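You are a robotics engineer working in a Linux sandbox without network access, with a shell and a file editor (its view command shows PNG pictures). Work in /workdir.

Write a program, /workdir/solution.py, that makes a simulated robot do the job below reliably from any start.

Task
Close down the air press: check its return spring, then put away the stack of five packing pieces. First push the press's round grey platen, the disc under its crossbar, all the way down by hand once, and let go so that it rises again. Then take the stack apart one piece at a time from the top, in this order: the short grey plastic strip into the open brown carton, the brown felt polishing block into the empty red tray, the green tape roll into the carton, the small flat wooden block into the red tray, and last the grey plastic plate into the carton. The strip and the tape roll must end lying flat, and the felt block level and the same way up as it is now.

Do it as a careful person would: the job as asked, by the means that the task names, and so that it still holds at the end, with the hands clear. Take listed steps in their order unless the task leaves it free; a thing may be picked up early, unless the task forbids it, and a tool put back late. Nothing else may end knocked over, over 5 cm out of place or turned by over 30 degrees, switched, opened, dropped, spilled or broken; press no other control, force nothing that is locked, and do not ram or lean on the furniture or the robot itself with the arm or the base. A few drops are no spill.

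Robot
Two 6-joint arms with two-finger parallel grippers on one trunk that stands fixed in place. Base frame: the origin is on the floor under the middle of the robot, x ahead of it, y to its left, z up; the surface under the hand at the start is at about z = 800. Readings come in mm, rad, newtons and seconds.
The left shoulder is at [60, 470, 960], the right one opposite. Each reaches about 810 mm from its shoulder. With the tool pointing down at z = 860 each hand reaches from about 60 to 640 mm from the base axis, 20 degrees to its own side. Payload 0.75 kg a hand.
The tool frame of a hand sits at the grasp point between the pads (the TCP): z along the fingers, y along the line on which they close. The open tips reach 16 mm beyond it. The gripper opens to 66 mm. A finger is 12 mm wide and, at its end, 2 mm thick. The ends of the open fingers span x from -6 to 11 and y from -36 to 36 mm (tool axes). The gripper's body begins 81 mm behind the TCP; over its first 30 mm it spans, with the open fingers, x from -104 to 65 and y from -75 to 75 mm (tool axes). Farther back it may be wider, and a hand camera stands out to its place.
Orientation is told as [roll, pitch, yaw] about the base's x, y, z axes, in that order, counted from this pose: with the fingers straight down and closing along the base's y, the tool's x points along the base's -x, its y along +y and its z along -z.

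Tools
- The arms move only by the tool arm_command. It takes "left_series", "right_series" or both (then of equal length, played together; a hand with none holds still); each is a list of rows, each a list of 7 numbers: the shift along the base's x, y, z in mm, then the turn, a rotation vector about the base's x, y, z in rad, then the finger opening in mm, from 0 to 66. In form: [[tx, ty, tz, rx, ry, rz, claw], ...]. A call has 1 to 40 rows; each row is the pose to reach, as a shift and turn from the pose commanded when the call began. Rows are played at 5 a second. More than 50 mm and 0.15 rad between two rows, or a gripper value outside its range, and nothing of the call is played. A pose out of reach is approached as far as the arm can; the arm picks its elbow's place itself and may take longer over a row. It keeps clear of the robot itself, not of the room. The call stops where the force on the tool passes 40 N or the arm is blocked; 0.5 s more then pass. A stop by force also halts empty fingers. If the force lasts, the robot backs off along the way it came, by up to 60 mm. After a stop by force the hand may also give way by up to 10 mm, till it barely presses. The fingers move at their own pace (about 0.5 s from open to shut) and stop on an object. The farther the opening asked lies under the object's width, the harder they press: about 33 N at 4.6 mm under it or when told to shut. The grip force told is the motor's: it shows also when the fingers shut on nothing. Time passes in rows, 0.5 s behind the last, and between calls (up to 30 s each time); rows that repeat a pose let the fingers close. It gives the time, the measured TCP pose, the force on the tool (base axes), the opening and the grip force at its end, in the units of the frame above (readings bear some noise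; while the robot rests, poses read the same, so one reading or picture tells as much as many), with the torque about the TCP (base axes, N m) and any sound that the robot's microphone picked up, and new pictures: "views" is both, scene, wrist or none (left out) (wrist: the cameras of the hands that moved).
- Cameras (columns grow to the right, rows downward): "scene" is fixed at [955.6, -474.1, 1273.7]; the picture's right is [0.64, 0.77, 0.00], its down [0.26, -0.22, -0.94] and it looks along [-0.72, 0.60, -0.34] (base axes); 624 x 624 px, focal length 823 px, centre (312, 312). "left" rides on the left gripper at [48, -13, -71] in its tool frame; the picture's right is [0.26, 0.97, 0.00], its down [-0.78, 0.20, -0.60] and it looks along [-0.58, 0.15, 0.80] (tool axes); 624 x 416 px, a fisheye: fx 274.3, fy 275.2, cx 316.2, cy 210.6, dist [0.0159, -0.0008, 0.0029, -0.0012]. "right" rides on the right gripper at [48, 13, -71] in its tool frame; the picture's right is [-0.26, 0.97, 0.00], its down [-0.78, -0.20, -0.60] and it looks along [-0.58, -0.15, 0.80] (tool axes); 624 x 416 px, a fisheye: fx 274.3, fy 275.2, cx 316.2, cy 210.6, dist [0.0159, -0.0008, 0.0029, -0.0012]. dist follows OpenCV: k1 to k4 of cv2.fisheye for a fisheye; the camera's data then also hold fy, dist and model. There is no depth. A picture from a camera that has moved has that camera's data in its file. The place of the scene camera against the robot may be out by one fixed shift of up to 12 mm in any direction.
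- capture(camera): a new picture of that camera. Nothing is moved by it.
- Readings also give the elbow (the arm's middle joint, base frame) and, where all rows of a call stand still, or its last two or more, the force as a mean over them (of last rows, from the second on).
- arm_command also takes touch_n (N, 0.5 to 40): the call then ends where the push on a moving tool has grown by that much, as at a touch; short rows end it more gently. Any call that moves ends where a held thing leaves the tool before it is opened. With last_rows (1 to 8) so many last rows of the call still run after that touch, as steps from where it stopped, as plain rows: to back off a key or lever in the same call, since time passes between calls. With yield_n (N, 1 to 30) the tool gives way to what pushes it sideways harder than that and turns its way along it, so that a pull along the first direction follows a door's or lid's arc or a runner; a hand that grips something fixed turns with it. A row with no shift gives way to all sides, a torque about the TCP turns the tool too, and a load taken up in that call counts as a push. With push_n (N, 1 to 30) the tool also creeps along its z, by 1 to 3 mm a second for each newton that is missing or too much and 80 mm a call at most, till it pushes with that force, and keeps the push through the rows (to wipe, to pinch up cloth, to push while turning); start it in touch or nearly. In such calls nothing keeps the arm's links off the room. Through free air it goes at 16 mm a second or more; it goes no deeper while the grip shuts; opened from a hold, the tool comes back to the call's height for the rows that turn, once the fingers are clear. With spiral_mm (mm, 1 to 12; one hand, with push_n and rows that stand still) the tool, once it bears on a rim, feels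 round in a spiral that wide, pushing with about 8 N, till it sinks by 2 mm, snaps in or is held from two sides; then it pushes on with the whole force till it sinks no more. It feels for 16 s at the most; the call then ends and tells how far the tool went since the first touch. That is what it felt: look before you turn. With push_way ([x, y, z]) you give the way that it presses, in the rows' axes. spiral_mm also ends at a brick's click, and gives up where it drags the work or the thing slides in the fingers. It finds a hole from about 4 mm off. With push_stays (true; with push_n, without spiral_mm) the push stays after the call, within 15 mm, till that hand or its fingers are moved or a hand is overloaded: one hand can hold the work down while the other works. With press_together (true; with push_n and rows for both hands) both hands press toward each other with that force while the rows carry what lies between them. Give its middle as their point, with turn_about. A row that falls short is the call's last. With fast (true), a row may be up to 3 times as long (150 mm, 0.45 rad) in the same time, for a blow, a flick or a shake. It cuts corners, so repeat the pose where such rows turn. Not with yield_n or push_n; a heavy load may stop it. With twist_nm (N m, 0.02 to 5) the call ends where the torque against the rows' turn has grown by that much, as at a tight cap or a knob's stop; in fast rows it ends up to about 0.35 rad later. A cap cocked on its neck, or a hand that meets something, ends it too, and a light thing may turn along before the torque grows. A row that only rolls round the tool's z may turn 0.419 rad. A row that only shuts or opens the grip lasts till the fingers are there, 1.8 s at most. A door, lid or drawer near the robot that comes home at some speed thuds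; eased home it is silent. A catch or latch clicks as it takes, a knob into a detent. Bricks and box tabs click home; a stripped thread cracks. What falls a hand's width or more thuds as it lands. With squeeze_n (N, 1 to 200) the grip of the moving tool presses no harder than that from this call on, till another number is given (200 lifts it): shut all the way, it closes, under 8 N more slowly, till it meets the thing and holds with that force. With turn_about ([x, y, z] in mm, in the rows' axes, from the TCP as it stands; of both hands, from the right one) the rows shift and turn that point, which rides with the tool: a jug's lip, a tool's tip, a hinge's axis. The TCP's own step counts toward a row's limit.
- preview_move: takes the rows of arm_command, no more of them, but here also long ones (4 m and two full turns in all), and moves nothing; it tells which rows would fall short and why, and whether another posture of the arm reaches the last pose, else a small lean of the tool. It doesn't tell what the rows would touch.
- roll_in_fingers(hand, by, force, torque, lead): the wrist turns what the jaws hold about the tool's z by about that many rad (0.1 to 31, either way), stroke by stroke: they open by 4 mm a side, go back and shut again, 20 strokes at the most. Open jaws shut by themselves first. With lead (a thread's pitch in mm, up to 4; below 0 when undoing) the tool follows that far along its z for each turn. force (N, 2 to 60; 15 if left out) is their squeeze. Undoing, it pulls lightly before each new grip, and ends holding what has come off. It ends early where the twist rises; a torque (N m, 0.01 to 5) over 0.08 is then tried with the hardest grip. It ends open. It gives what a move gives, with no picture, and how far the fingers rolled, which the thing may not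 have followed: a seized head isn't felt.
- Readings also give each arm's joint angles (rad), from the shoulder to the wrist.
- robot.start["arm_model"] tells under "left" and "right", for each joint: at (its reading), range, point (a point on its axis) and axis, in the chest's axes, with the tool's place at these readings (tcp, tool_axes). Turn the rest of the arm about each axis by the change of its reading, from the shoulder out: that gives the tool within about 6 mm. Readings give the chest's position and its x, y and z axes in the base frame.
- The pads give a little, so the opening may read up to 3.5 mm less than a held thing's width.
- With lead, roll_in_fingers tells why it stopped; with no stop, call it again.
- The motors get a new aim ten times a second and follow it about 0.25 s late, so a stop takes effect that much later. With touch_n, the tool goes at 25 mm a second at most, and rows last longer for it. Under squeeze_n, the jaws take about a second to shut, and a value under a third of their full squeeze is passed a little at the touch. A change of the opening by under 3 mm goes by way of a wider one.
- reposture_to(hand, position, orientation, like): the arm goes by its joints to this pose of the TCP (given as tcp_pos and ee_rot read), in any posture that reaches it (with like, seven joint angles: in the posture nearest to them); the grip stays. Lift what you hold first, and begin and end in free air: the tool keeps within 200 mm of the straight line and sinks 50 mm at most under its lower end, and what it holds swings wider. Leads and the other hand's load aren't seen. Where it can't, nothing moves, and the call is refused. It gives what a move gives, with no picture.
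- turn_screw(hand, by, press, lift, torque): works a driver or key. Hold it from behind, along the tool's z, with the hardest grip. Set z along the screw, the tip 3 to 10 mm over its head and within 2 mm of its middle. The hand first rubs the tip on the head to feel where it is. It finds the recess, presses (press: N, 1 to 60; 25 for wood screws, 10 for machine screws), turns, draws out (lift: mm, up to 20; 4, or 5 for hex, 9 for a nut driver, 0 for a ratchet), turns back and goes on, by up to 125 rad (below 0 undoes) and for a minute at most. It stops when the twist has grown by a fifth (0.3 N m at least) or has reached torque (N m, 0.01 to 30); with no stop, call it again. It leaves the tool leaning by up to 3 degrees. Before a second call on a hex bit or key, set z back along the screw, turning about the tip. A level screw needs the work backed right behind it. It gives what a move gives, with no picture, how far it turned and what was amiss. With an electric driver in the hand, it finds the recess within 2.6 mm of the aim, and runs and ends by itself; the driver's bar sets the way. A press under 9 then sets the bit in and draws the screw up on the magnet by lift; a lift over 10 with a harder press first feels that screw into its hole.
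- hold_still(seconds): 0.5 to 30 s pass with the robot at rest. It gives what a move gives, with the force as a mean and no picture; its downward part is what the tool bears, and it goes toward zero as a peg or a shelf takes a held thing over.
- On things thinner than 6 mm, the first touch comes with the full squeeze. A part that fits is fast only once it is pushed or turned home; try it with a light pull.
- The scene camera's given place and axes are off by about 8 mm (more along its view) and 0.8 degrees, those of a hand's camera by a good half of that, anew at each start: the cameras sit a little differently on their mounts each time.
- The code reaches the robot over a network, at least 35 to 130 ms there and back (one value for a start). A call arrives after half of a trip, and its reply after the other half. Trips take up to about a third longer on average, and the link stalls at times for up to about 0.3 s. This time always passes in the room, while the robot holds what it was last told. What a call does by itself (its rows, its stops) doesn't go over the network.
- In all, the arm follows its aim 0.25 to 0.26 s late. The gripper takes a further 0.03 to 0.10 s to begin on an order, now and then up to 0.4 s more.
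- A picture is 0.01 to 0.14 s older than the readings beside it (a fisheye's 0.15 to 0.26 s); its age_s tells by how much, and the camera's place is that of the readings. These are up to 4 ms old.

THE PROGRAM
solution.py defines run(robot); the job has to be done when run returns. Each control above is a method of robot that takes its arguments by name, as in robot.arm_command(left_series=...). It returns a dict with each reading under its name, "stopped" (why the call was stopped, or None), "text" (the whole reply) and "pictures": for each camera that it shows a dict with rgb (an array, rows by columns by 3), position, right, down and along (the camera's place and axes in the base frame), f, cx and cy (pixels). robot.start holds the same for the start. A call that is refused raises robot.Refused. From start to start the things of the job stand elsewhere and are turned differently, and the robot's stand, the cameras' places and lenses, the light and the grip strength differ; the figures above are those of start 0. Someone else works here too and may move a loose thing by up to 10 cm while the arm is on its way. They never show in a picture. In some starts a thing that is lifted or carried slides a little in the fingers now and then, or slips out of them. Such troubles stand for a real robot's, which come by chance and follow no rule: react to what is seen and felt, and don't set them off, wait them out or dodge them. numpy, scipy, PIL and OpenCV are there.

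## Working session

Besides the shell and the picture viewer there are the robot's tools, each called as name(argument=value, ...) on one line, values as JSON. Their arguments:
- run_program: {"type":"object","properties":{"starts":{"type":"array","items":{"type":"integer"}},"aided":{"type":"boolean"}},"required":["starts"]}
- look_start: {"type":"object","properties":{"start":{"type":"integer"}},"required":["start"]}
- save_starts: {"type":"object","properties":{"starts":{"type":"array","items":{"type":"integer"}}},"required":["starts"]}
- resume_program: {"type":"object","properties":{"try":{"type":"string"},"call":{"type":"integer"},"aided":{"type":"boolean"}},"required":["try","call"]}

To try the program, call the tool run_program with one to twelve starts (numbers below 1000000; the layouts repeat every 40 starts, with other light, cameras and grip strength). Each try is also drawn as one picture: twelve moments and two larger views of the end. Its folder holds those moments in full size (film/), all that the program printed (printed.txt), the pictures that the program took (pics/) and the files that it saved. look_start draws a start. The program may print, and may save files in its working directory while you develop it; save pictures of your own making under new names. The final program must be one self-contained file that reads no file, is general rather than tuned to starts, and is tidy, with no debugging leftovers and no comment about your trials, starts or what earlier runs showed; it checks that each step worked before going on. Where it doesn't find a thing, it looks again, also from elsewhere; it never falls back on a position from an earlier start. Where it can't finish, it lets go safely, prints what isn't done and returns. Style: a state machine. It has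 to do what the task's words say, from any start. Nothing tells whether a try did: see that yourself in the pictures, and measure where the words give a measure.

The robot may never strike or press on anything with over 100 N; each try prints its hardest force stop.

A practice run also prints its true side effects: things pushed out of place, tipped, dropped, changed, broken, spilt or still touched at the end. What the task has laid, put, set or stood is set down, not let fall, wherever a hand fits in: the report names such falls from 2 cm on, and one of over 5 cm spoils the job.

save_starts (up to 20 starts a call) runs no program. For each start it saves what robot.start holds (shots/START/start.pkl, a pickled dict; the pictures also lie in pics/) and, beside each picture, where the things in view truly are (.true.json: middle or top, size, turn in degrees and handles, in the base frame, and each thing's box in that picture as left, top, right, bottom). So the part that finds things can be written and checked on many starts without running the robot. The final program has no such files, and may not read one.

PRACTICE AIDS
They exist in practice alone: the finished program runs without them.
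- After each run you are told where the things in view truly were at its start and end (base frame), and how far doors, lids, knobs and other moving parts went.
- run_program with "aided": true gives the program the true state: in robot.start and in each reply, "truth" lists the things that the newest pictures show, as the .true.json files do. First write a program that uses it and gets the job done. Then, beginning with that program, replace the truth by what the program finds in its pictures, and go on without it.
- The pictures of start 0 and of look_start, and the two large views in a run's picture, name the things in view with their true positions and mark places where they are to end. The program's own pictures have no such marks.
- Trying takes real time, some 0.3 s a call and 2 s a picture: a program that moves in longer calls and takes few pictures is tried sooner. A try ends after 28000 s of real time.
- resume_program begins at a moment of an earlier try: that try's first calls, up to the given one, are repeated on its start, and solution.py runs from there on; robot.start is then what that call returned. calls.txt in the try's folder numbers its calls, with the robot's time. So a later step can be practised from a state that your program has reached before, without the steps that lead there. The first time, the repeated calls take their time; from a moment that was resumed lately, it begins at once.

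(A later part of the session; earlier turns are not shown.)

View /workdir/tmp/a.png

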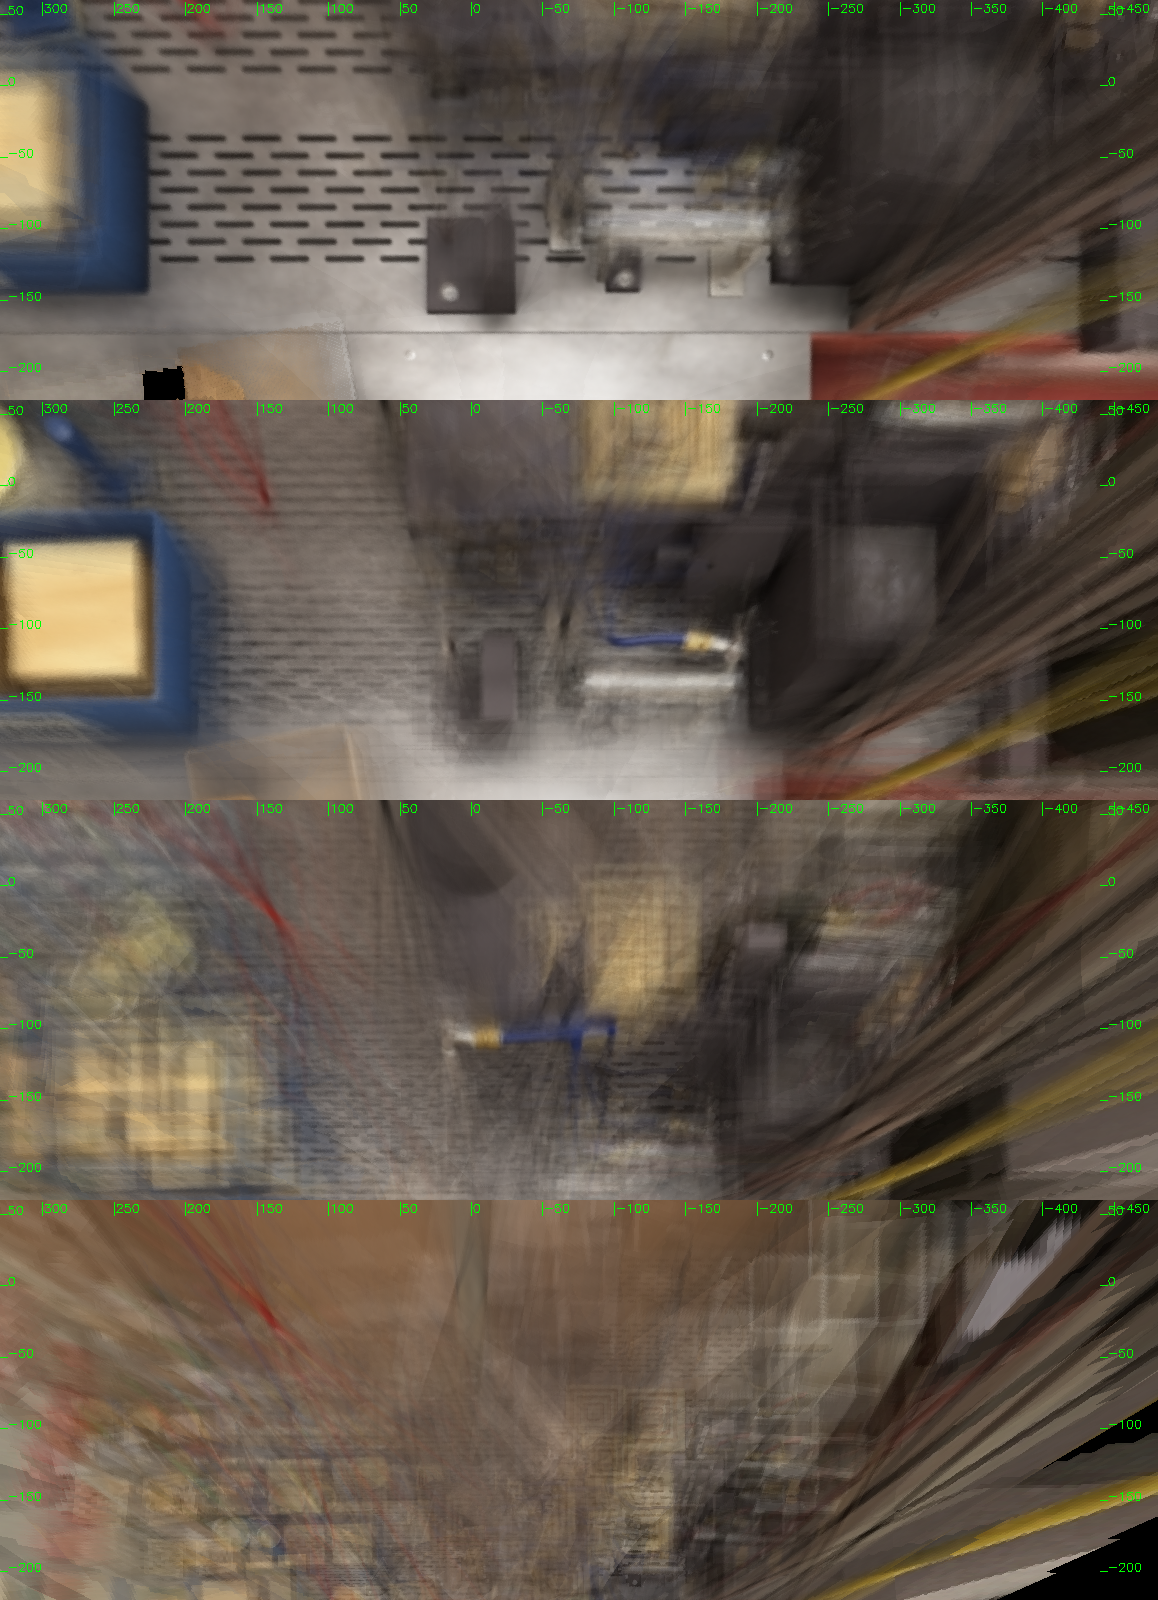

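```bash
cd /workdir && ls -la . src tools runs && wc -l src/* && cat src/a_geometry.py
```

```text
.:
total 76
drwxr-xr-x  9 agent agent  4096 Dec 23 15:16 .
drwxr-xr-x 22 root  root   4096 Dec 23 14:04 ..
drwxr-xr-x  2 agent agent  4096 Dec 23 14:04 pics
drwxr-xr-x  7 agent agent  4096 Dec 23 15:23 runs
drwxr-xr-x 32 agent agent  4096 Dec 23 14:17 shots
-rw-r--r--  1 agent agent 37081 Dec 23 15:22 solution.py
drwxr-xr-x  2 agent agent  4096 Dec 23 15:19 src
drwxr-xr-x  3 agent agent  4096 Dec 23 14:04 start0
drwxr-xr-x  2 agent agent  4096 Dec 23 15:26 tmp
drwxr-xr-x  2 agent agent  4096 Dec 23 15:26 tools

runs:
total 28
drwxr-xr-x 7 agent agent 4096 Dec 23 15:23 .
drwxr-xr-x 9 agent agent 4096 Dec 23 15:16 ..
drwxr-xr-x 4 agent agent 4096 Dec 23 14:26 003_start0
drwxr-xr-x 4 agent agent 4096 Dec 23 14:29 004_start20
drwxr-xr-x 4 agent agent 4096 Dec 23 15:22 005_start10
drwxr-xr-x 4 agent agent 4096 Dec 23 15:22 005_start4
drwxr-xr-x 4 agent agent 4096 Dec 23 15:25 006_start4

src:
total 60
drwxr-xr-x 2 agent agent  4096 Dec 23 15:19 .
drwxr-xr-x 9 agent agent  4096 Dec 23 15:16 ..
-rw-r--r-- 1 agent agent  9225 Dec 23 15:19 a_geometry.py
-rw-r--r-- 1 agent agent  8236 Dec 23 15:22 b_arm.py
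-rw-r--r-- 1 agent agent 16452 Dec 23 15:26 c_vision.py
-rw-r--r-- 1 agent agent  1384 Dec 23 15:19 d_plan.py
-rw-r--r-- 1 agent agent   880 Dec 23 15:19 z_debug.py

tools:
total 104
drwxr-xr-x 2 agent agent 4096 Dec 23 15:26 .
drwxr-xr-x 9 agent agent 4096 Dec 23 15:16 ..
-rw-r--r-- 1 agent agent 2201 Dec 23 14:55 carve.py
-rw-r--r-- 1 agent agent 2441 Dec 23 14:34 colstat.py
-rw-r--r-- 1 agent agent  762 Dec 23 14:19 common.py
-rw-r--r-- 1 agent agent 1342 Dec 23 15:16 dev.py
-rw-r--r-- 1 agent agent  457 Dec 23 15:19 ed.py
-rw-r--r-- 1 agent agent 3407 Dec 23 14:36 fit_finger.py
-rw-r--r-- 1 agent agent 3056 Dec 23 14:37 fit_global.py
-rw-r--r-- 1 agent agent 1550 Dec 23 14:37 fit_kin.py
-rw-r--r-- 1 agent agent 3562 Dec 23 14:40 fit_press.py
-rw-r--r-- 1 agent agent 3971 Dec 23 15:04 fit_press2.py
-rw-r--r-- 1 agent agent 1126 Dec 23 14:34 fit_run.py
-rw-r--r-- 1 agent agent 2796 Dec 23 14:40 fit_scene.py
-rw-r--r-- 1 agent agent  622 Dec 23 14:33 fit_starts.py
-rw-r--r-- 1 agent agent 1416 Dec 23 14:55 gripov.py
-rw-r--r-- 1 agent agent 1411 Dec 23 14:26 kin.py
-rw-r--r-- 1 agent agent 1291 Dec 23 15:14 lagdata.py
-rw-r--r-- 1 agent agent 1522 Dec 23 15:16 t1.py
-rw-r--r-- 1 agent agent 1399 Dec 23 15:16 t2.py
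-rw-r--r-- 1 agent agent  656 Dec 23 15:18 t3.py
-rw-r--r-- 1 agent agent 1208 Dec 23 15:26 t4.py
-rw-r--r-- 1 agent agent 3081 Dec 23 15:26 t5.py
-rw-r--r-- 1 agent agent 8736 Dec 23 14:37 vis.py
  212 src/a_geometry.py
  146 src/b_arm.py
  296 src/c_vision.py
   27 src/d_plan.py
   22 src/z_debug.py
  703 total
"""Close down the air press: push its platen down once, then put away the stack.

Lengths are in mm and angles in rad; a pose is a 4 x 4 matrix. One Kalman filter, fed with the
outlines that the hand cameras see, learns where the things are and how far each hand is off its
readings. The state machine at the end of the file (Job) acts on that estimate.
"""
import functools
import itertools

import cv2
import numpy as np
from numpy.linalg import inv, norm
from scipy.spatial import ConvexHull
from scipy.spatial.transform import Rotation

BENCH = 800.0       # height of the work surface
WIDE_OPEN = 66.0    # largest finger opening
TIP = np.array([4.3, 0.0, 16.3])    # middle of the fingertips, tool frame
X, Y, Z = np.eye(3)
RANDOM = np.random.default_rng(0)


# ------------------------------------------------------------------ rigid motions

def frame(position=(0, 0, 0), rotation=np.eye(3)):
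    """Pose, or array of poses, from positions and rotation matrices."""
    position = np.asarray(position, float)
    pose = np.zeros(np.broadcast_shapes(position.shape[:-1], rotation.shape[:-2]) + (4, 4))
    pose[..., :3, :3], pose[..., :3, 3], pose[..., 3, 3] = rotation, position, 1
    return pose


def turn(vector):
    """Rotation matrices of rotation vectors."""
    vector = np.array(vector, float)
    return Rotation.from_rotvec(vector.reshape(-1, 3)).as_matrix().reshape(vector.shape + (3,))


def about(axis, angle):
    return turn(np.multiply.outer(angle, axis))


def place(pose, points):
    """Points of a pose's own frame in the outer frame."""
    if np.ndim(points) == 1:
        return pose[..., :3, :3] @ points + pose[..., :3, 3]
    return points @ pose[..., :3, :3].swapaxes(-1, -2) + pose[..., None, :3, 3]


def shifted(pose, shift):
    return frame(pose[..., :3, 3] + shift, pose[..., :3, :3])


def nudged(pose, twist):
    """The pose shifted by twist[:3] and turned about its own origin by twist[3:]."""
    return frame(pose[..., :3, 3] + twist[..., :3], turn(twist[..., 3:]) @ pose[..., :3, :3])


def twist_between(start, end):
    change = end[..., :3, :3] @ start[..., :3, :3].swapaxes(-1, -2)
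    vector = Rotation.from_matrix(change.reshape(-1, 3, 3)).as_rotvec().reshape(change.shape[:-1])
    return np.concatenate([end[..., :3, 3] - start[..., :3, 3], vector], -1)


def unit(vector):
    return vector / (norm(vector, axis=-1, keepdims=True) + 1e-12)


def ramp(value, zero_at, one_at):
    return np.clip((value - zero_at) / (one_at - zero_at), 0, 1)


def grid(*axes):
    """Every combination of the given values, as one array per axis."""
    return [values.ravel() for values in np.meshgrid(*axes, indexing="ij")]


def circle(count):
    return np.arange(count) * 2 * np.pi / count


def evolve(guesses, score, mutate, scales, keep, brood):
    """Random search that breeds from the best guesses at shrinking scales; gives the winner."""
    for scale in scales:
        best = guesses[np.argsort(-score(guesses, scale))[:keep]]
        guesses = np.concatenate([best, mutate(np.repeat(best, brood, 0), scale)])
    return guesses[np.argmax(score(guesses, scales[-1]))]


# ------------------------------------------------------------------ shapes

class Solid:
    """A convex body: its face planes and points spread along its edges."""

    def __init__(self, corners, colour=None, step=4.0, creased=False, skip=lambda point: False):
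        self.corners, self.colour = np.array(corners, float), colour
        hull = ConvexHull(self.corners)
        self.planes = np.unique(hull.equations.round(6), axis=0)
        samples = []
        for face, neighbours in enumerate(hull.neighbors):
            for corner, other in enumerate(neighbours):
                first, second = hull.equations[[face, other], :3]
                if other < face or first @ second > 0.9999:
                    continue
                start, end = self.corners[np.delete(hull.simplices[face], corner)]
                count = max(1, round(norm(end - start) / step))
                span = unit(np.cross(first, second)) * norm(end - start) / count
                samples += [(start + (end - start) * (i + 0.5) / count, span, first, second)
                            for i in range(count)]
        samples = [sample for sample in samples if not skip(sample[0])]
        self.points, self.spans, self.first, self.second = np.array(samples).swapaxes(0, 1)
        self.creases = creased & ((self.first * self.second).sum(1) < 0.5)

    def distance(self, points):
        """A lower bound of the distance of points from the body, negative inside."""
        return functools.reduce(np.maximum, (points @ plane[:3] + plane[3] for plane in self.planes))

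    def entry(self, eye, rays):
        """After how many times its length each ray from the eye enters the body (inf: never)."""
        slope = rays @ self.planes[:, :3].T
        crossing = -(eye @ self.planes[:, :3].T + self.planes[:, 3]) / np.where(slope == 0, 1e-12, slope)
        enter = np.where(slope < 0, crossing, 0).max(-1)
        return np.where(enter < np.where(slope >= 0, crossing, np.inf).min(-1), enter, np.inf)


def cuboid(xs, ys, zs):
    return np.array(list(itertools.product(xs, ys, zs)), float)


def slab(length, width, *heights):
    return cuboid((-length / 2, length / 2), (-width / 2, width / 2), heights)


def drum(diameter, *heights, sides=36):
    angle, height = grid(circle(sides), heights)
    return np.c_[diameter / 2 * np.cos(angle), diameter / 2 * np.sin(angle), height]


def finger(side, opening, back):
    """Corners of a finger from its tip to the tool's z = back; it tapers evenly."""
    length = TIP[2] - back
    root = cuboid((-0.8 - 0.353 * length, 9.4 + 0.201 * length), (0.088 * length, 0.455 * length), [back])
    corners = np.vstack([cuboid((-0.8, 9.4), (0, 0.4), [TIP[2]]), root])
    return (corners + Y * opening / 2) * (1, side, 1)


@functools.cache
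def hand_solids(opening):
    """The two fingers, their carriages, the rail, the motor, the two cameras and the wrist."""
    parts = [finger(side, opening, -57) for side in (-1, 1)]
    parts += [(cuboid((-21, 17), (4, 28), (-80, -57)) + Y * opening / 2) * (1, side, 1) for side in (-1, 1)]
    parts += [cuboid((-25, 15), (-75, 75), (-100, -73)), cuboid((-36, 15), (-20, 20), (-165, -100)),
              cuboid((38, 65), (-26, 26), (-90, -66)), cuboid((-111, -36), (-22, 22), (-135, -95)),
              cuboid((-30, 30), (-30, 30), (-220, -140))]
    return [Solid(corners, step=100) for corners in parts]


class Thing:
    """Something to be found: the solids that show in pictures, and those that are in the way."""

    def __init__(self, name, looks, body=None, masks=()):
        self.name, self.looks, self.body = name, looks, looks if body is None else body
        self.masks = masks      # solids of its own that can hide its outline
        self.colour = looks[0].colour
        self.corners = np.vstack([solid.corners for solid in looks])
        self.size = np.ptp(self.corners, axis=0)
        self.pose = None        # in the base frame, or in the tool frame of the holder
        self.holder = None
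        self.slots = None       # its place in the filter's state

    def top(self):
        return place(self.pose, self.corners)[:, 2].max()


def make_block(name, length, width, height, colour):
    return Thing(name, [Solid(slab(length, width, -height / 2, height / 2), colour)])


def make_felt_block():
    sole = Solid(slab(60, 40, -16, -10), "pale")
    back = Solid(np.vstack([slab(59, 39, -10, 12.5), slab(57, 37, 15), slab(52, 32, 16)]), "brown")
    return Thing("felt block", [back, sole], [Solid(slab(60, 40, -16, 16), "brown")], [sole])


def make_tape_roll():
    return Thing("tape roll", [Solid(drum(62, -9.5, 9.5), "green")],
                 [Solid(drum(62.5, -9.5, 9.5, sides=18), "green")])


def make_container(name, length, width, height, colour):
    half, wall = height / 2, 2.5
    shell = np.vstack([slab(length - 1.8, width - 1.8, -half), slab(length - 0.5, width - 0.5, half)])
    walls = [slab(wall, width, -half, half) + side * X * (length - wall) / 2 for side in (-1, 1)]
    walls += [slab(length, wall, -half, half) + side * Y * (width - wall) / 2 for side in (-1, 1)]
    floor = Solid(slab(length, width, -half, wall - half), colour, step=200)
    shell = Solid(shell, colour, 5, skip=lambda point: point[2] < 0 and abs(point[:2]).min() < 44)  # labels
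    return Thing(name, [shell], [Solid(corners, colour, 6) for corners in walls] + [floor])


def make_fingers(opening):
    return Thing("fingers", [Solid(finger(side, opening, -32), "dark", 2, skip=lambda point: point[2] < -31)
                             for side in (-1, 1)])


def make_press():
    """The press, about the point of the bench under its ram; its x points away from the operator."""
    bar = Solid(slab(227, 19, 152, 170.5) @ about(Z, 0.681).T, None, 6)
    posts = [Solid(slab(28, 28, low, 152) + side * np.array([81, 65, 0]), None, 10)
             for side, low in ((-1, 0), (1, 60))]
    cylinder = Solid(drum(23, 170, 280, sides=16), None, 6)
    pipe = Solid(drum(9.3, 5, 130, sides=12) + (-110.8, 16.4, 0), None, 8)
    return Thing("press", [bar, cylinder, pipe] + posts, [], [bar])
```

```bash
cd /workdir && cat src/b_arm.py src/d_plan.py src/z_debug.py
```

```text
# ------------------------------------------------------------------ arms

class Blocked(Exception):
    """A move was stopped before its end."""


class Arm:
    """One arm: its kinematics, its learnt errors and moves that make up for joint friction."""

    JOINTS = [0, 1, 3, 4, 5, 6]     # the readings that belong to real joints
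    SAG = np.array([0, 18, 8, 0, 0, 0]) * 1e-3          # mean lag of a joint behind its aim
    STICTION = np.array([3, 22, 11, 4, 5, 2]) * 1e-3    # added lag against the way it moves
    OFFSET, PLAY, BASE, HAND, MOUNT = (slice(i, i + 6) for i in range(0, 30, 6))
    ERROR_SIGMA = np.array([0.02, 0.02, 0.02, 0.04, 0.04, 0.04,
                            0.0012, 0.0015, 0.0015, 0.003, 0.003, 0.003,
                            6, 6, 6, 0.007, 0.007, 0.007,
                            1, 1, 1, 0.008, 0.008, 0.008,
                            4, 4, 4, 0.009, 0.009, 0.009])

    def __init__(self, robot, name):
        self.robot, self.name = robot, name
        model = robot.start["arm_model"][name]
        points = np.array(model["point"])[self.JOINTS]
        self.limits = np.array(model["range"])[self.JOINTS]
        self.shoulder = points[1] + robot.start["chest position"]
        self.side = np.sign(self.shoulder[1])
        self.signs = np.where([1, 0, 0, 1, 0, 1], np.sign(model["axis"][0][2]), 1)
        self.upper, self.fore = norm(points[2] - points[1]), norm(points[4] - points[2])
        self.hand = norm(model["tcp"] - points[4])
        self.crook = np.arccos(unit(points[4] - points[2]) @ unit(points[2] - points[1]))
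        self.crook = model["at"][3] - self.crook    # elbow reading at which the arm is straight
        self.errors, self.slots = np.zeros(30), None
        self.read(robot.start)
        self.aim, self.claw = self.joints - self.SAG, WIDE_OPEN
        picture = robot.start["pictures"][name]
        axes = Rotation.from_matrix(np.c_[picture["right"], picture["down"], picture["along"]])
        self.mount = inv(self.forward(self.joints)) @ frame(picture["position"], axes.as_matrix())
        self.lens = Lens(picture)
        self.last_look = self.joints

    def read(self, reply):
        self.joints = np.array(reply[self.name + "_joint angles"])[self.JOINTS]
        self.opening = reply[self.name + "_grip_width"]
        self.force = np.array(reply.get(self.name + "_mean force", reply[self.name + "_ft_force"]))

    def forward(self, joints):
        """Tool pose of an ideal arm at these joint angles."""
        waist, shoulder, elbow, swivel, pitch, roll = np.moveaxis(joints * self.signs, -1, 0)
        upper = about(Z, waist) @ about(Y, shoulder + self.crook)
        fore = about(Z, waist) @ about(Y, shoulder + elbow)
        tool = fore @ about(Z, swivel) @ about(Y, pitch) @ about(Z, roll)
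        return frame(self.shoulder + (self.upper * upper + self.fore * fore + self.hand * tool) @ Z, tool)

    def base(self, errors):
        return nudged(frame(self.shoulder), errors[..., self.BASE]) @ frame(-self.shoulder)

    def tool(self, joints=None, errors=None):
        """Where the tool truly is at these readings, as far as the arm's errors are known."""
        joints = self.joints if joints is None else joints
        errors = self.errors if errors is None else errors
        ideal = self.forward(joints + errors[..., self.OFFSET] + errors[..., self.PLAY])
        return self.base(errors) @ ideal @ nudged(frame(), errors[..., self.HAND])

    def solve(self, pose):
        """Readings that bring the tool to a pose, and the reach to spare there (below 0: none)."""
        ideal = inv(self.base(self.errors)) @ pose @ inv(nudged(frame(), self.errors[self.HAND]))
        x, y, z = np.moveaxis(place(ideal, -self.hand * Z) - self.shoulder, -1, 0)
        spare = self.upper + self.fore - 3 - np.sqrt(x * x + y * y + z * z)
        stretch = self.upper + self.fore - 3 - np.clip(spare, 0, 500)
        bend = np.arccos((stretch ** 2 - self.upper ** 2 - self.fore ** 2) / (2 * self.upper * self.fore))
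        lean = np.arctan2(np.hypot(x, y), z) - np.arctan2(np.sin(bend), self.upper / self.fore + np.cos(bend))
        waist = np.arctan2(y, x)
        wrist = (about(Z, waist) @ about(Y, lean + bend)).swapaxes(-1, -2) @ ideal[..., :3, :3]
        joints = np.stack([waist, lean - self.crook, bend + self.crook,
                           np.arctan2(wrist[..., 1, 2], wrist[..., 0, 2]),
                           np.arccos(np.clip(wrist[..., 2, 2], -1, 1)),
                           np.arctan2(wrist[..., 2, 1], -wrist[..., 2, 0])], -1)
        joints = joints * self.signs - self.errors[self.OFFSET] - self.errors[self.PLAY]
        room = np.minimum(joints - self.limits[:, 0], self.limits[:, 1] - joints).min(-1)
        room = np.minimum(room, joints[..., 4] - 0.2)
        return joints, np.minimum(spare, 300 * (room - 0.04))

    def play(self, aims, claw=None, rest=1, **options):
        """Send joint aims as rows of arm_command."""
        claw = self.claw if claw is None else float(np.clip(claw, 0, WIDE_OPEN))
        steps = [self.aim]
        for aim in aims:
            gap = twist_between(self.forward(steps[-1]), self.forward(aim))
            count = int(max(norm(gap[:3]) / 45, norm(gap[3:]) / 0.14)) + 1
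            steps += list(np.linspace(steps[-1], aim, count + 1)[1:])
        claws = list(np.linspace(self.claw, claw, len(steps))[1:]) + [claw] * rest
        steps = steps[1:] + steps[-1:] * rest
        for first in range(0, len(steps), 40):
            part = slice(first, first + 40)
            rows = np.c_[twist_between(self.forward(self.aim), self.forward(np.array(steps[part]))), claws[part]]
            reply = self.robot.arm_command(**{self.name + "_series": rows.tolist()}, **options)
            self.read(reply)
            self.aim, self.claw = steps[part][-1], claws[part][-1]
            if reply["stopped"]:
                self.aim = self.joints - self.SAG
                raise Blocked(reply["stopped"])
        return reply

    def follow(self, path):
        """Move the joints along a path of readings, each aim led by the lag to be expected."""
        lag = np.clip(self.joints - self.aim, self.SAG - self.STICTION, self.SAG + self.STICTION)
        self.aim, start = self.joints - lag, self.joints
        aims, anchor = [], self.joints
        for joints in path:
            moving = abs(joints - anchor) > 0.0015
            lag = np.where(moving, self.SAG - np.sign(joints - anchor) * self.STICTION, lag)
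            anchor = np.where(moving, joints, anchor)
            if not aims:
                aims.append(0.3 * self.aim + 0.7 * (start - lag))
            aims.append(joints - lag)
        self.play(aims)
        self.aim = self.aim + 0.6 * (abs(self.joints - start) > 0.003) * (self.joints - lag - self.aim)

    def path_to(self, pose, step, joints=None):
        """Readings that take the tool along a straight line while the wrist joints turn evenly."""
        joints = self.joints if joints is None else joints
        start, end = self.tool(joints), self.solve(pose)[0]
        count = int(max(norm(pose[:3, 3] - start[:3, 3]), 250 * abs(end - joints).max()) / step) + 1
        share = np.linspace(0, 1, count + 1)[1:, None]
        share = (share + 0.5 - 0.5 * np.cos(np.pi * share)) / 2
        turning = self.tool(joints + share * (end - joints))
        path = self.solve(frame(start[:3, 3] + share * (pose - start)[:3, 3], turning[:, :3, :3]))[0]
        path = np.unwrap(np.vstack([joints, path]), axis=0)[1:]
        return np.clip(path, self.limits[:, 0] + 0.03, self.limits[:, 1] - 0.03)

    def move(self, pose, step=25.0, within=None):
        """Go to a pose at about `step` mm a row; with `within`, correct till it is that near."""
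        self.follow(self.path_to(pose, step))
        for _ in range(5 if within else 0):
            if norm(place(self.tool(), TIP) - place(pose, TIP)) < within:
                break
            self.follow(self.path_to(pose, step))

    def grip(self, opening, rows=1, **options):
        self.play([self.aim] * rows, opening, rest=2, **options)

    def photograph(self):
        reply = self.play([self.aim], views="wrist")
        return View(self, reply["pictures"][self.name]["rgb"])


# ------------------------------------------------------------------ planning

DOWN = np.diag([-1.0, 1.0, -1.0])   # the tool pointing down, its camera looking ahead


def pointing(yaw, tilt=0.0, heading=0.0):
    """Tool rotation: turned by yaw about the vertical, then its tips swung out toward a heading."""
    axis = np.stack([np.sin(heading), -np.cos(heading), 0 * heading], -1)
    return turn(axis * np.asarray(tilt)[..., None]) @ about(Z, yaw) @ DOWN


def clearance(solids, poses, obstacles):
    """For each pose of the moving solids: the least gap to the bench and to the obstacle things."""
    corners = place(poses, np.vstack([solid.corners for solid in solids]))
    low, high = corners.min((0, 1)) - 30, corners.max((0, 1)) + 30
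    gap, edges = corners[..., 2].min(1) - BENCH, [np.zeros((1, 3))]
    for thing in obstacles:
        for solid in thing.body:
            extent = place(thing.pose, solid.corners)
            if (extent.max(0) > low).all() and (extent.min(0) < high).all():
                gap = np.minimum(gap, solid.distance(place(inv(thing.pose), corners)).min(1))
                points = place(thing.pose, solid.points)
                edges.append(points[((points > low) & (points < high)).all(1)])
    edges = place(inv(poses), np.vstack(edges))
    return functools.reduce(np.minimum, (solid.distance(edges).min(1) for solid in solids), gap)


# ---- development only
import pickle, time, traceback
np.set_printoptions(precision=1, suppress=True, linewidth=200)
LOG = []
class Spy:
    def __init__(s, robot):
        s.r = robot; s.start = robot.start; s.Refused = robot.Refused; LOG.append(dict(robot.start, call='start'))
    def __getattr__(s, name):
        def f(**k):
            r = getattr(s.r, name)(**k); LOG.append(dict(r, call=name, args=k))
            if r['stopped'] or 'reach' in r['text']: say('STOP', r['stopped'], [l for l in r['text'].split('\n') if not l.startswith(('left', 'right', 'chest', 'time'))])
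            return r
        return f
NOTES = open('notes.txt', 'w')
def say(*a): print(len(LOG) - 1, *a, file=NOTES, flush=True)
real_run = run
def run(robot):
    try: real_run(Spy(robot))
    except Exception: print(traceback.format_exc())
    finally: pickle.dump(LOG, open('log.pkl', 'wb'))
```

```bash
cd /workdir && cat src/c_vision.py
```

```text
# ------------------------------------------------------------------ pictures

class Lens:
    """A hand camera's fisheye model."""

    def __init__(self, picture):
        self.focal = np.array([picture["f"], picture["fy"]])
        self.centre = np.array([picture["cx"], picture["cy"]])
        self.warp = np.r_[np.array(picture["dist"])[::-1], 1]
        self.cast = None    # the camera's colour cast, once it has been measured
        rows, columns = picture["rgb"].shape[:2]
        self.cells = np.stack(np.meshgrid(np.arange(0.5, columns, 2), np.arange(0.5, rows, 2)), -1)
        offset = (self.cells - self.centre) / self.focal
        angles = np.linspace(0, 1.5, 300)
        angle = np.interp(norm(offset, axis=-1), angles * np.polyval(self.warp, angles ** 2), angles)
        self.rays = np.dstack([unit(offset) * np.sin(angle)[..., None], np.cos(angle)])
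        self.blind = angle > 1.08
        self.blind[[0, -1]] = True

    def pixels(self, points):
        radius = np.hypot(points[..., 0], points[..., 1]) + 1e-9
        angle = np.minimum(np.arctan2(radius, points[..., 2]), 1.6)
        scale = angle * np.polyval(self.warp, angle ** 2) / radius
        return self.centre + self.focal * points[..., :2] * scale[..., None]

    def depth(self, solids, pose):
        """Half-size picture of the distance to solids whose pose in the camera's frame is given."""
        depth = np.full(self.blind.shape, 1e4, np.float32)
        for solid in solids:
            towards = unit(place(pose, solid.corners))
            axis = unit(towards.mean(0))
            spread = (towards @ axis).min()
            near = self.rays @ axis >= (spread if spread > 0 else -1)
            entry = solid.entry(inv(pose)[:3, 3], self.rays[near] @ pose[:3, :3])
            depth[near] = np.minimum(depth[near], entry)
        return depth


def lookup(image, pixels):
    column, row = np.moveaxis(np.rint(pixels).astype(int), -1, 0)
    return image[row.clip(0, image.shape[0] - 1), column.clip(0, image.shape[1] - 1)]


class View:
    """One picture of a hand camera, sorted into colours, with the readings that go with it."""

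    def __init__(self, arm, rgb):
        self.arm, self.lens, self.rgb = arm, arm.lens, rgb
        self.joints, self.opening = arm.joints, arm.opening
        image = cv2.GaussianBlur(rgb.astype(np.float32), (0, 0), 0.7)
        chroma = np.log(image[..., ::2] + 8) - np.log(image[..., 1:2] + 8)
        if self.lens.cast is None:
            lit, cast = chroma[(image.min(2) > 70) & (image.max(2) < 235)], np.zeros(2, np.float32)
            for radius in (0.2, 0.12, 0.08, 0.05):
                cast = np.vstack([cast, lit[norm(lit - cast, axis=1) < radius]]).mean(0)
            self.lens.cast = cast
        warm, cold = np.moveaxis(chroma - self.lens.cast, -1, 0)
        hue, saturation, light = np.degrees(np.arctan2(cold, warm)), np.hypot(warm, cold), image.mean(2)
        self.colours = {
            "red": ramp(abs(hue + 3), 28, 18) * ramp(saturation, 0.15, 0.33),
            "brown": ramp(abs(hue + 54), 26, 16) * ramp(saturation, 0.1, 0.25),
            "green": ramp(abs(hue + 140), 40, 25) * ramp(saturation, 0.15, 0.35),
            "blue": ramp(abs(hue - 105), 35, 22) * ramp(saturation, 0.2, 0.4),
            "grey": ramp(saturation, 0.3, 0.2) * ramp(light, 160, 130) * ramp(cold + 0.6 * warm, 0.01, 0.06),
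            "pale": ramp(saturation, 0.35, 0.25) * ramp(light, 50, 80),
            "dark": ramp(image.max(2), 80, 50)}
        image[..., ::2] /= np.exp(self.lens.cast)
        self.shades = np.dstack([image.mean(2), 2 * (image[..., ::2] - image[..., 1:2])])
        self.cover = {}     # for each thing: depth of all else, and where that has the thing's colour

    def outline(self, thing, solid, poses):
        """The solid's visible outline for each of the poses (camera frame).

        Gives, per outline point: the pose's index, the point on the solid, its pixel, the outward
        direction in the picture and the length in pixels that it stands for.
        """
        eyes = -np.einsum("hji,hj->hi", poses[:, :3, :3], poses[:, :3, 3])
        first, second = (eyes @ side.T > (side * solid.points).sum(1) for side in (solid.first, solid.second))
        which, sample = np.nonzero((first != second) | (first & solid.creases))
        points, rotations = solid.points[sample], poses[which, :3, :3]
        seen = np.einsum("nij,nj->ni", rotations, points) + poses[which, :3, 3]
        pixels = self.lens.pixels(seen)
        along = self.lens.pixels(seen + np.einsum("nij,nj->ni", rotations, solid.spans[sample])) - pixels
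        outward = unit(along)[:, ::-1] * (-1, 1) * np.where(first[which, sample], 1, -1)[:, None]
        free = norm(seen, axis=1) < lookup(self.cover[thing][0], pixels / 2 - 0.25)
        for mask in thing.masks:
            if mask is not solid:
                free &= mask.entry(eyes[which], points - eyes[which]) > 0.995
        return which[free], points[free], pixels[free], outward[free], norm(along[free], axis=1)

    def evidence(self, thing, poses, reach=2.5):
        """For each pose: how many pixels of outline the picture bears out, and how many should show."""
        borne, shown = np.zeros((2, len(poses)))
        for solid in thing.looks:
            which, _, pixels, outward, length = self.outline(thing, solid, poses)
            inner, outer = pixels - reach * outward, pixels + reach * outward
            inside, outside = lookup(self.shades, inner), lookup(self.shades, outer)
            proof = ramp(norm(inside - outside, axis=1) / (20 + inside[:, 0]), 0.06, 0.25)
            if solid.colour:
                colour = self.colours[solid.colour]
                alike = lookup(self.cover[thing][1], outer / 2 - 0.25)
                change = np.maximum(1 - lookup(colour, outer), 0.7 * np.maximum(alike, proof))
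                proof = lookup(colour, inner) * change * (0.6 + 0.4 * proof)
            borne += np.bincount(which, proof * length, len(poses))
            shown += np.bincount(which, length, len(poses))
        return borne, shown

    def score(self, thing, poses, reach):
        borne, shown = self.evidence(thing, poses, reach)
        return borne - 0.4 * shown

    def edges(self, thing, pose, reach):
        """Outline points, the edge pixels found within reach of them, their normals and weights."""
        found = []
        offsets = np.arange(-reach - 3, reach + 3.1, 0.5)
        for solid in thing.looks:
            _, points, pixels, outward, length = self.outline(thing, solid, pose[None])
            if not len(points):
                continue
            lines = (pixels[:, None] + offsets[:, None] * outward[:, None]).astype(np.float32)
            shades = cv2.remap(self.shades, lines, None, cv2.INTER_CUBIC, borderMode=cv2.BORDER_REPLICATE)
            slope = norm(shades[:, 6:-4] - shades[:, 4:-6], axis=2)
            before, here, after = slope[:, :-2], slope[:, 1:-1], slope[:, 2:]
            merit = ((here >= before) & (here > after) & (here > 3.5)) * np.minimum(here, 25)
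            merit *= np.exp(-0.5 * (offsets[6:-6] / reach) ** 2)
            if solid.colour:
                colour = cv2.remap(self.colours[solid.colour], lines, None, cv2.INTER_LINEAR)
                merit *= np.maximum(colour[:, 1:-11] - colour[:, 11:-1] - 0.3, 0)
            keep = np.flatnonzero(merit.max(1) > 0)
            peak = keep, merit[keep].argmax(1)
            shift = offsets[6:-6][peak[1]] + (before - after)[peak] / (before - 2 * here + after)[peak] / 4
            found.append((points[keep], pixels[keep] + shift[:, None] * outward[keep], outward[keep],
                          np.minimum(length[keep] / 6, 1)))
        return [np.concatenate(column) for column in zip(*found)]


# ------------------------------------------------------------------ the estimate

FLAT = np.array([1, 1, 0, 0, 0, 0.02])      # how a thing that stays flat can be off, per mm
FREE = np.array([1, 1, 1, 0.03, 0.03, 0.03])
SEATED = 0.15 * FREE                        # how well a thing lies on what is under it


class World:
    """Kalman filter over the errors of both arms and the poses of all things."""

    GOOD_MATCH = 0.55   # share of its outline that must be borne out for a thing to count as seen
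    IN_VIEW = 60        # pixels of outline that must show for a picture to tell anything

    def __init__(self, arms, things):
        self.arms, self.things = arms, things
        sigma = []
        for member in arms + things:
            own = Arm.ERROR_SIGMA if member in arms else FREE
            member.slots = np.arange(len(own)) + len(sigma)
            sigma += list(own)
        self.cov = np.diag(np.square(sigma))

    def known(self):
        return [thing for thing in self.things if thing.pose is not None]

    def put(self, thing, pose, sigma, holder=None):
        """Start a thing's estimate afresh."""
        thing.pose, thing.holder = pose, holder
        self.fade(thing.slots, 0, sigma)

    def fade(self, slots, share, sigma):
        self.cov[slots] *= share
        self.cov[:, slots] *= share
        self.cov[slots, slots] += (1 - share ** 2) * sigma ** 2

    def doubt(self, thing, sigma):
        self.cov[thing.slots, thing.slots] += sigma ** 2

    def to_camera(self, view, held=False, errors=None):
        """Transform into a view's camera frame from the base frame or, if held, the tool frame."""
        arm = view.arm
        errors = arm.errors if errors is None else errors
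        mount = nudged(arm.mount, errors[..., Arm.MOUNT])
        return inv(mount if held else arm.tool(view.joints, errors) @ mount)

    def linearise(self, view, thing, change=0.0):
        """A thing's pose in the camera's frame after a change of the state, and its derivative."""
        count, step = len(self.cov), 1e-5
        changes = change + step * np.eye(count + 1, count, -1)
        pose = thing.pose if thing.slots is None else nudged(thing.pose, changes[:, thing.slots])
        poses = self.to_camera(view, thing.holder, view.arm.errors + changes[:, view.arm.slots]) @ pose
        return poses[0], twist_between(poses[0], poses[1:]).T / step

    def find_cover(self, view, things):
        """Work out for each of the things what else is expected in the picture."""
        fingers = view.lens.depth(hand_solids(round(view.opening))[:2], self.to_camera(view, held=True))
        fingers = cv2.erode(np.where(view.lens.blind, 0, fingers), np.ones((5, 5)))
        depths = {other: view.lens.depth(other.body, self.to_camera(view, other.holder) @ other.pose)
                  for other in self.known() if other.holder in (None, view.arm)}
        for thing in things:
            nearest, alike = np.full_like(fingers, 1e4), np.zeros_like(fingers)
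            for other, depth in depths.items():
                if other is not thing:
                    alike[depth < nearest] = other.colour == thing.colour
                    nearest = np.minimum(nearest, depth)
            nearest = np.minimum(1.01 * nearest + 1, cv2.erode(nearest, np.ones((3, 3))) + 12)
            own = np.where(view.lens.blind, 0, 1e4) if thing.slots is None else fingers
            view.cover[thing] = np.minimum(nearest, own), alike

    def track(self, view, thing):
        """The pose in the camera's frame that fits best among those that the estimate allows."""
        pose, slope = self.linearise(view, thing)
        spread = np.linalg.cholesky(slope @ self.cov @ slope.T + 1e-10 * np.eye(6))
        guesses = np.vstack([np.zeros(6), 1.3 * RANDOM.normal(size=(1200, 6))])
        blur = view.lens.pixels(nudged(pose, guesses @ spread.T)[:, :3, 3]).std(0).max()

        def score(tries, scale):
            poses = nudged(pose, tries @ spread.T)
            return view.score(thing, poses, np.clip(blur * scale, 2, 7)) - 2 * (tries ** 2).sum(1)

        scales = [scale for scale in 0.5 * 0.65 ** np.arange(8) if scale > min(0.3, 0.5 / blur)]
        best = evolve(guesses[:int(100 + 50 * blur)], score,
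                      lambda tries, scale: tries + scale * RANDOM.normal(size=tries.shape), scales, 12, 16)
        return nudged(pose, spread @ best)

    def verdict(self, view, thing, pose):
        """True if the picture shows the thing at that pose, False if not, None if it can't tell."""
        borne, shown = np.ravel(view.evidence(thing, pose[None]))
        return None if shown < self.IN_VIEW else bool(borne > self.GOOD_MATCH * shown)

    def fit(self, view, poses):
        """The change of the state, and its covariance, that lays the outlines on the edges."""
        prior, change = inv(self.cov), np.zeros(len(self.cov))
        information = prior
        for reach, outliers in ((4, (50, 8, 2)), (3, (1.5, 1)), (2, (0.7, 0.7))):
            edges = {thing: view.edges(thing, pose, reach) for thing, pose in poses.items()}
            poses = dict(poses)
            for outlier in outliers:
                information, pull = prior.copy(), prior @ change
                for thing in filter(edges.get, edges):
                    points, pixels, normals, weights = edges[thing]
                    poses[thing], slope = self.linearise(view, thing, change)
                    near = nudged(poses[thing], 1e-5 * np.eye(7, 6, -1))
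                    miss = ((view.lens.pixels(place(near, points)) - pixels) * normals).sum(-1)
                    rows = (miss[1:] - miss[0]).T / 1e-5
                    weighted = rows.T * weights / (1 + (miss[0] / outlier) ** 2)
                    information += slope.T @ (weighted @ rows) @ slope
                    pull += slope.T @ (weighted @ miss[0])
                change = change - np.linalg.solve(information, pull)
        return change, inv(information)

    def observe(self, view, things=None):
        """Take in a picture. Gives the verdict on each known thing."""
        arm = view.arm
        memory = 0.9 * np.exp(-2 * norm(view.joints - arm.last_look))
        self.fade(arm.slots[Arm.PLAY], memory, Arm.ERROR_SIGMA[Arm.PLAY])
        arm.errors[Arm.PLAY] *= memory
        arm.last_look = view.joints
        things = things or [thing for thing in self.known() if thing.holder in (None, arm)]
        self.find_cover(view, things)
        poses = {thing: self.track(view, thing) for thing in things
                 if self.verdict(view, thing, self.to_camera(view, thing.holder) @ thing.pose) is not None}
        verdicts = {thing: self.verdict(view, thing, pose) for thing, pose in poses.items()}
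        change, cov = self.fit(view, {thing: poses[thing] for thing in poses if verdicts[thing]})
        self.cov = (cov + cov.T) / 2
        for member in self.arms:
            member.errors = member.errors + change[member.slots]
        for thing in self.known():
            thing.pose = nudged(thing.pose, change[thing.slots])
        return verdicts

    def align_camera(self, views):
        """Learn how a camera sits on its hand from the open fingers, dark in all of the pictures."""
        view = View(views[0].arm, np.max([view.rgb for view in views], axis=0))
        fingers = make_fingers(view.opening)
        fingers.pose, fingers.holder = frame(), view.arm
        return self.observe(view, [fingers]).get(fingers) and self.observe(view, [fingers]).get(fingers)

    def spots(self, view, thing, heights):
        """Points at the given heights that lie behind random pixels of the thing's colour."""
        odds = cv2.blur(view.colours[thing.colour], (5, 5))[::2, ::2] ** 4
        odds = odds * (view.cover[thing][0] > 120) * (1.02 - view.cover[thing][1])
        camera = inv(self.to_camera(view))
        rays = view.lens.rays.reshape(-1, 3) @ camera[:3, :3].T
        odds = (odds.ravel().astype(float) + 1e-9) * (rays[:, 2] < -0.25)
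        rays = rays[RANDOM.choice(len(rays), len(heights), p=odds / odds.sum())]
        return camera[:3, 3] + rays * ((heights - camera[2, 3]) / rays[:, 2])[:, None]

    def search(self, views, thing, guesses, freedom):
        """The pose near any of the guesses that the pictures together bear out best."""
        def score(poses, scale):
            return sum(view.score(thing, self.to_camera(view, thing.holder) @ poses, np.clip(scale, 2, 7))
                       for view in views)

        def mutate(poses, scale):
            return nudged(poses, scale * freedom * RANDOM.normal(size=(len(poses), 6)))

        return evolve(guesses, score, mutate, (8, 6, 5, 4, 3, 2, 1.5, 1, 0.7), 50, 12)
```

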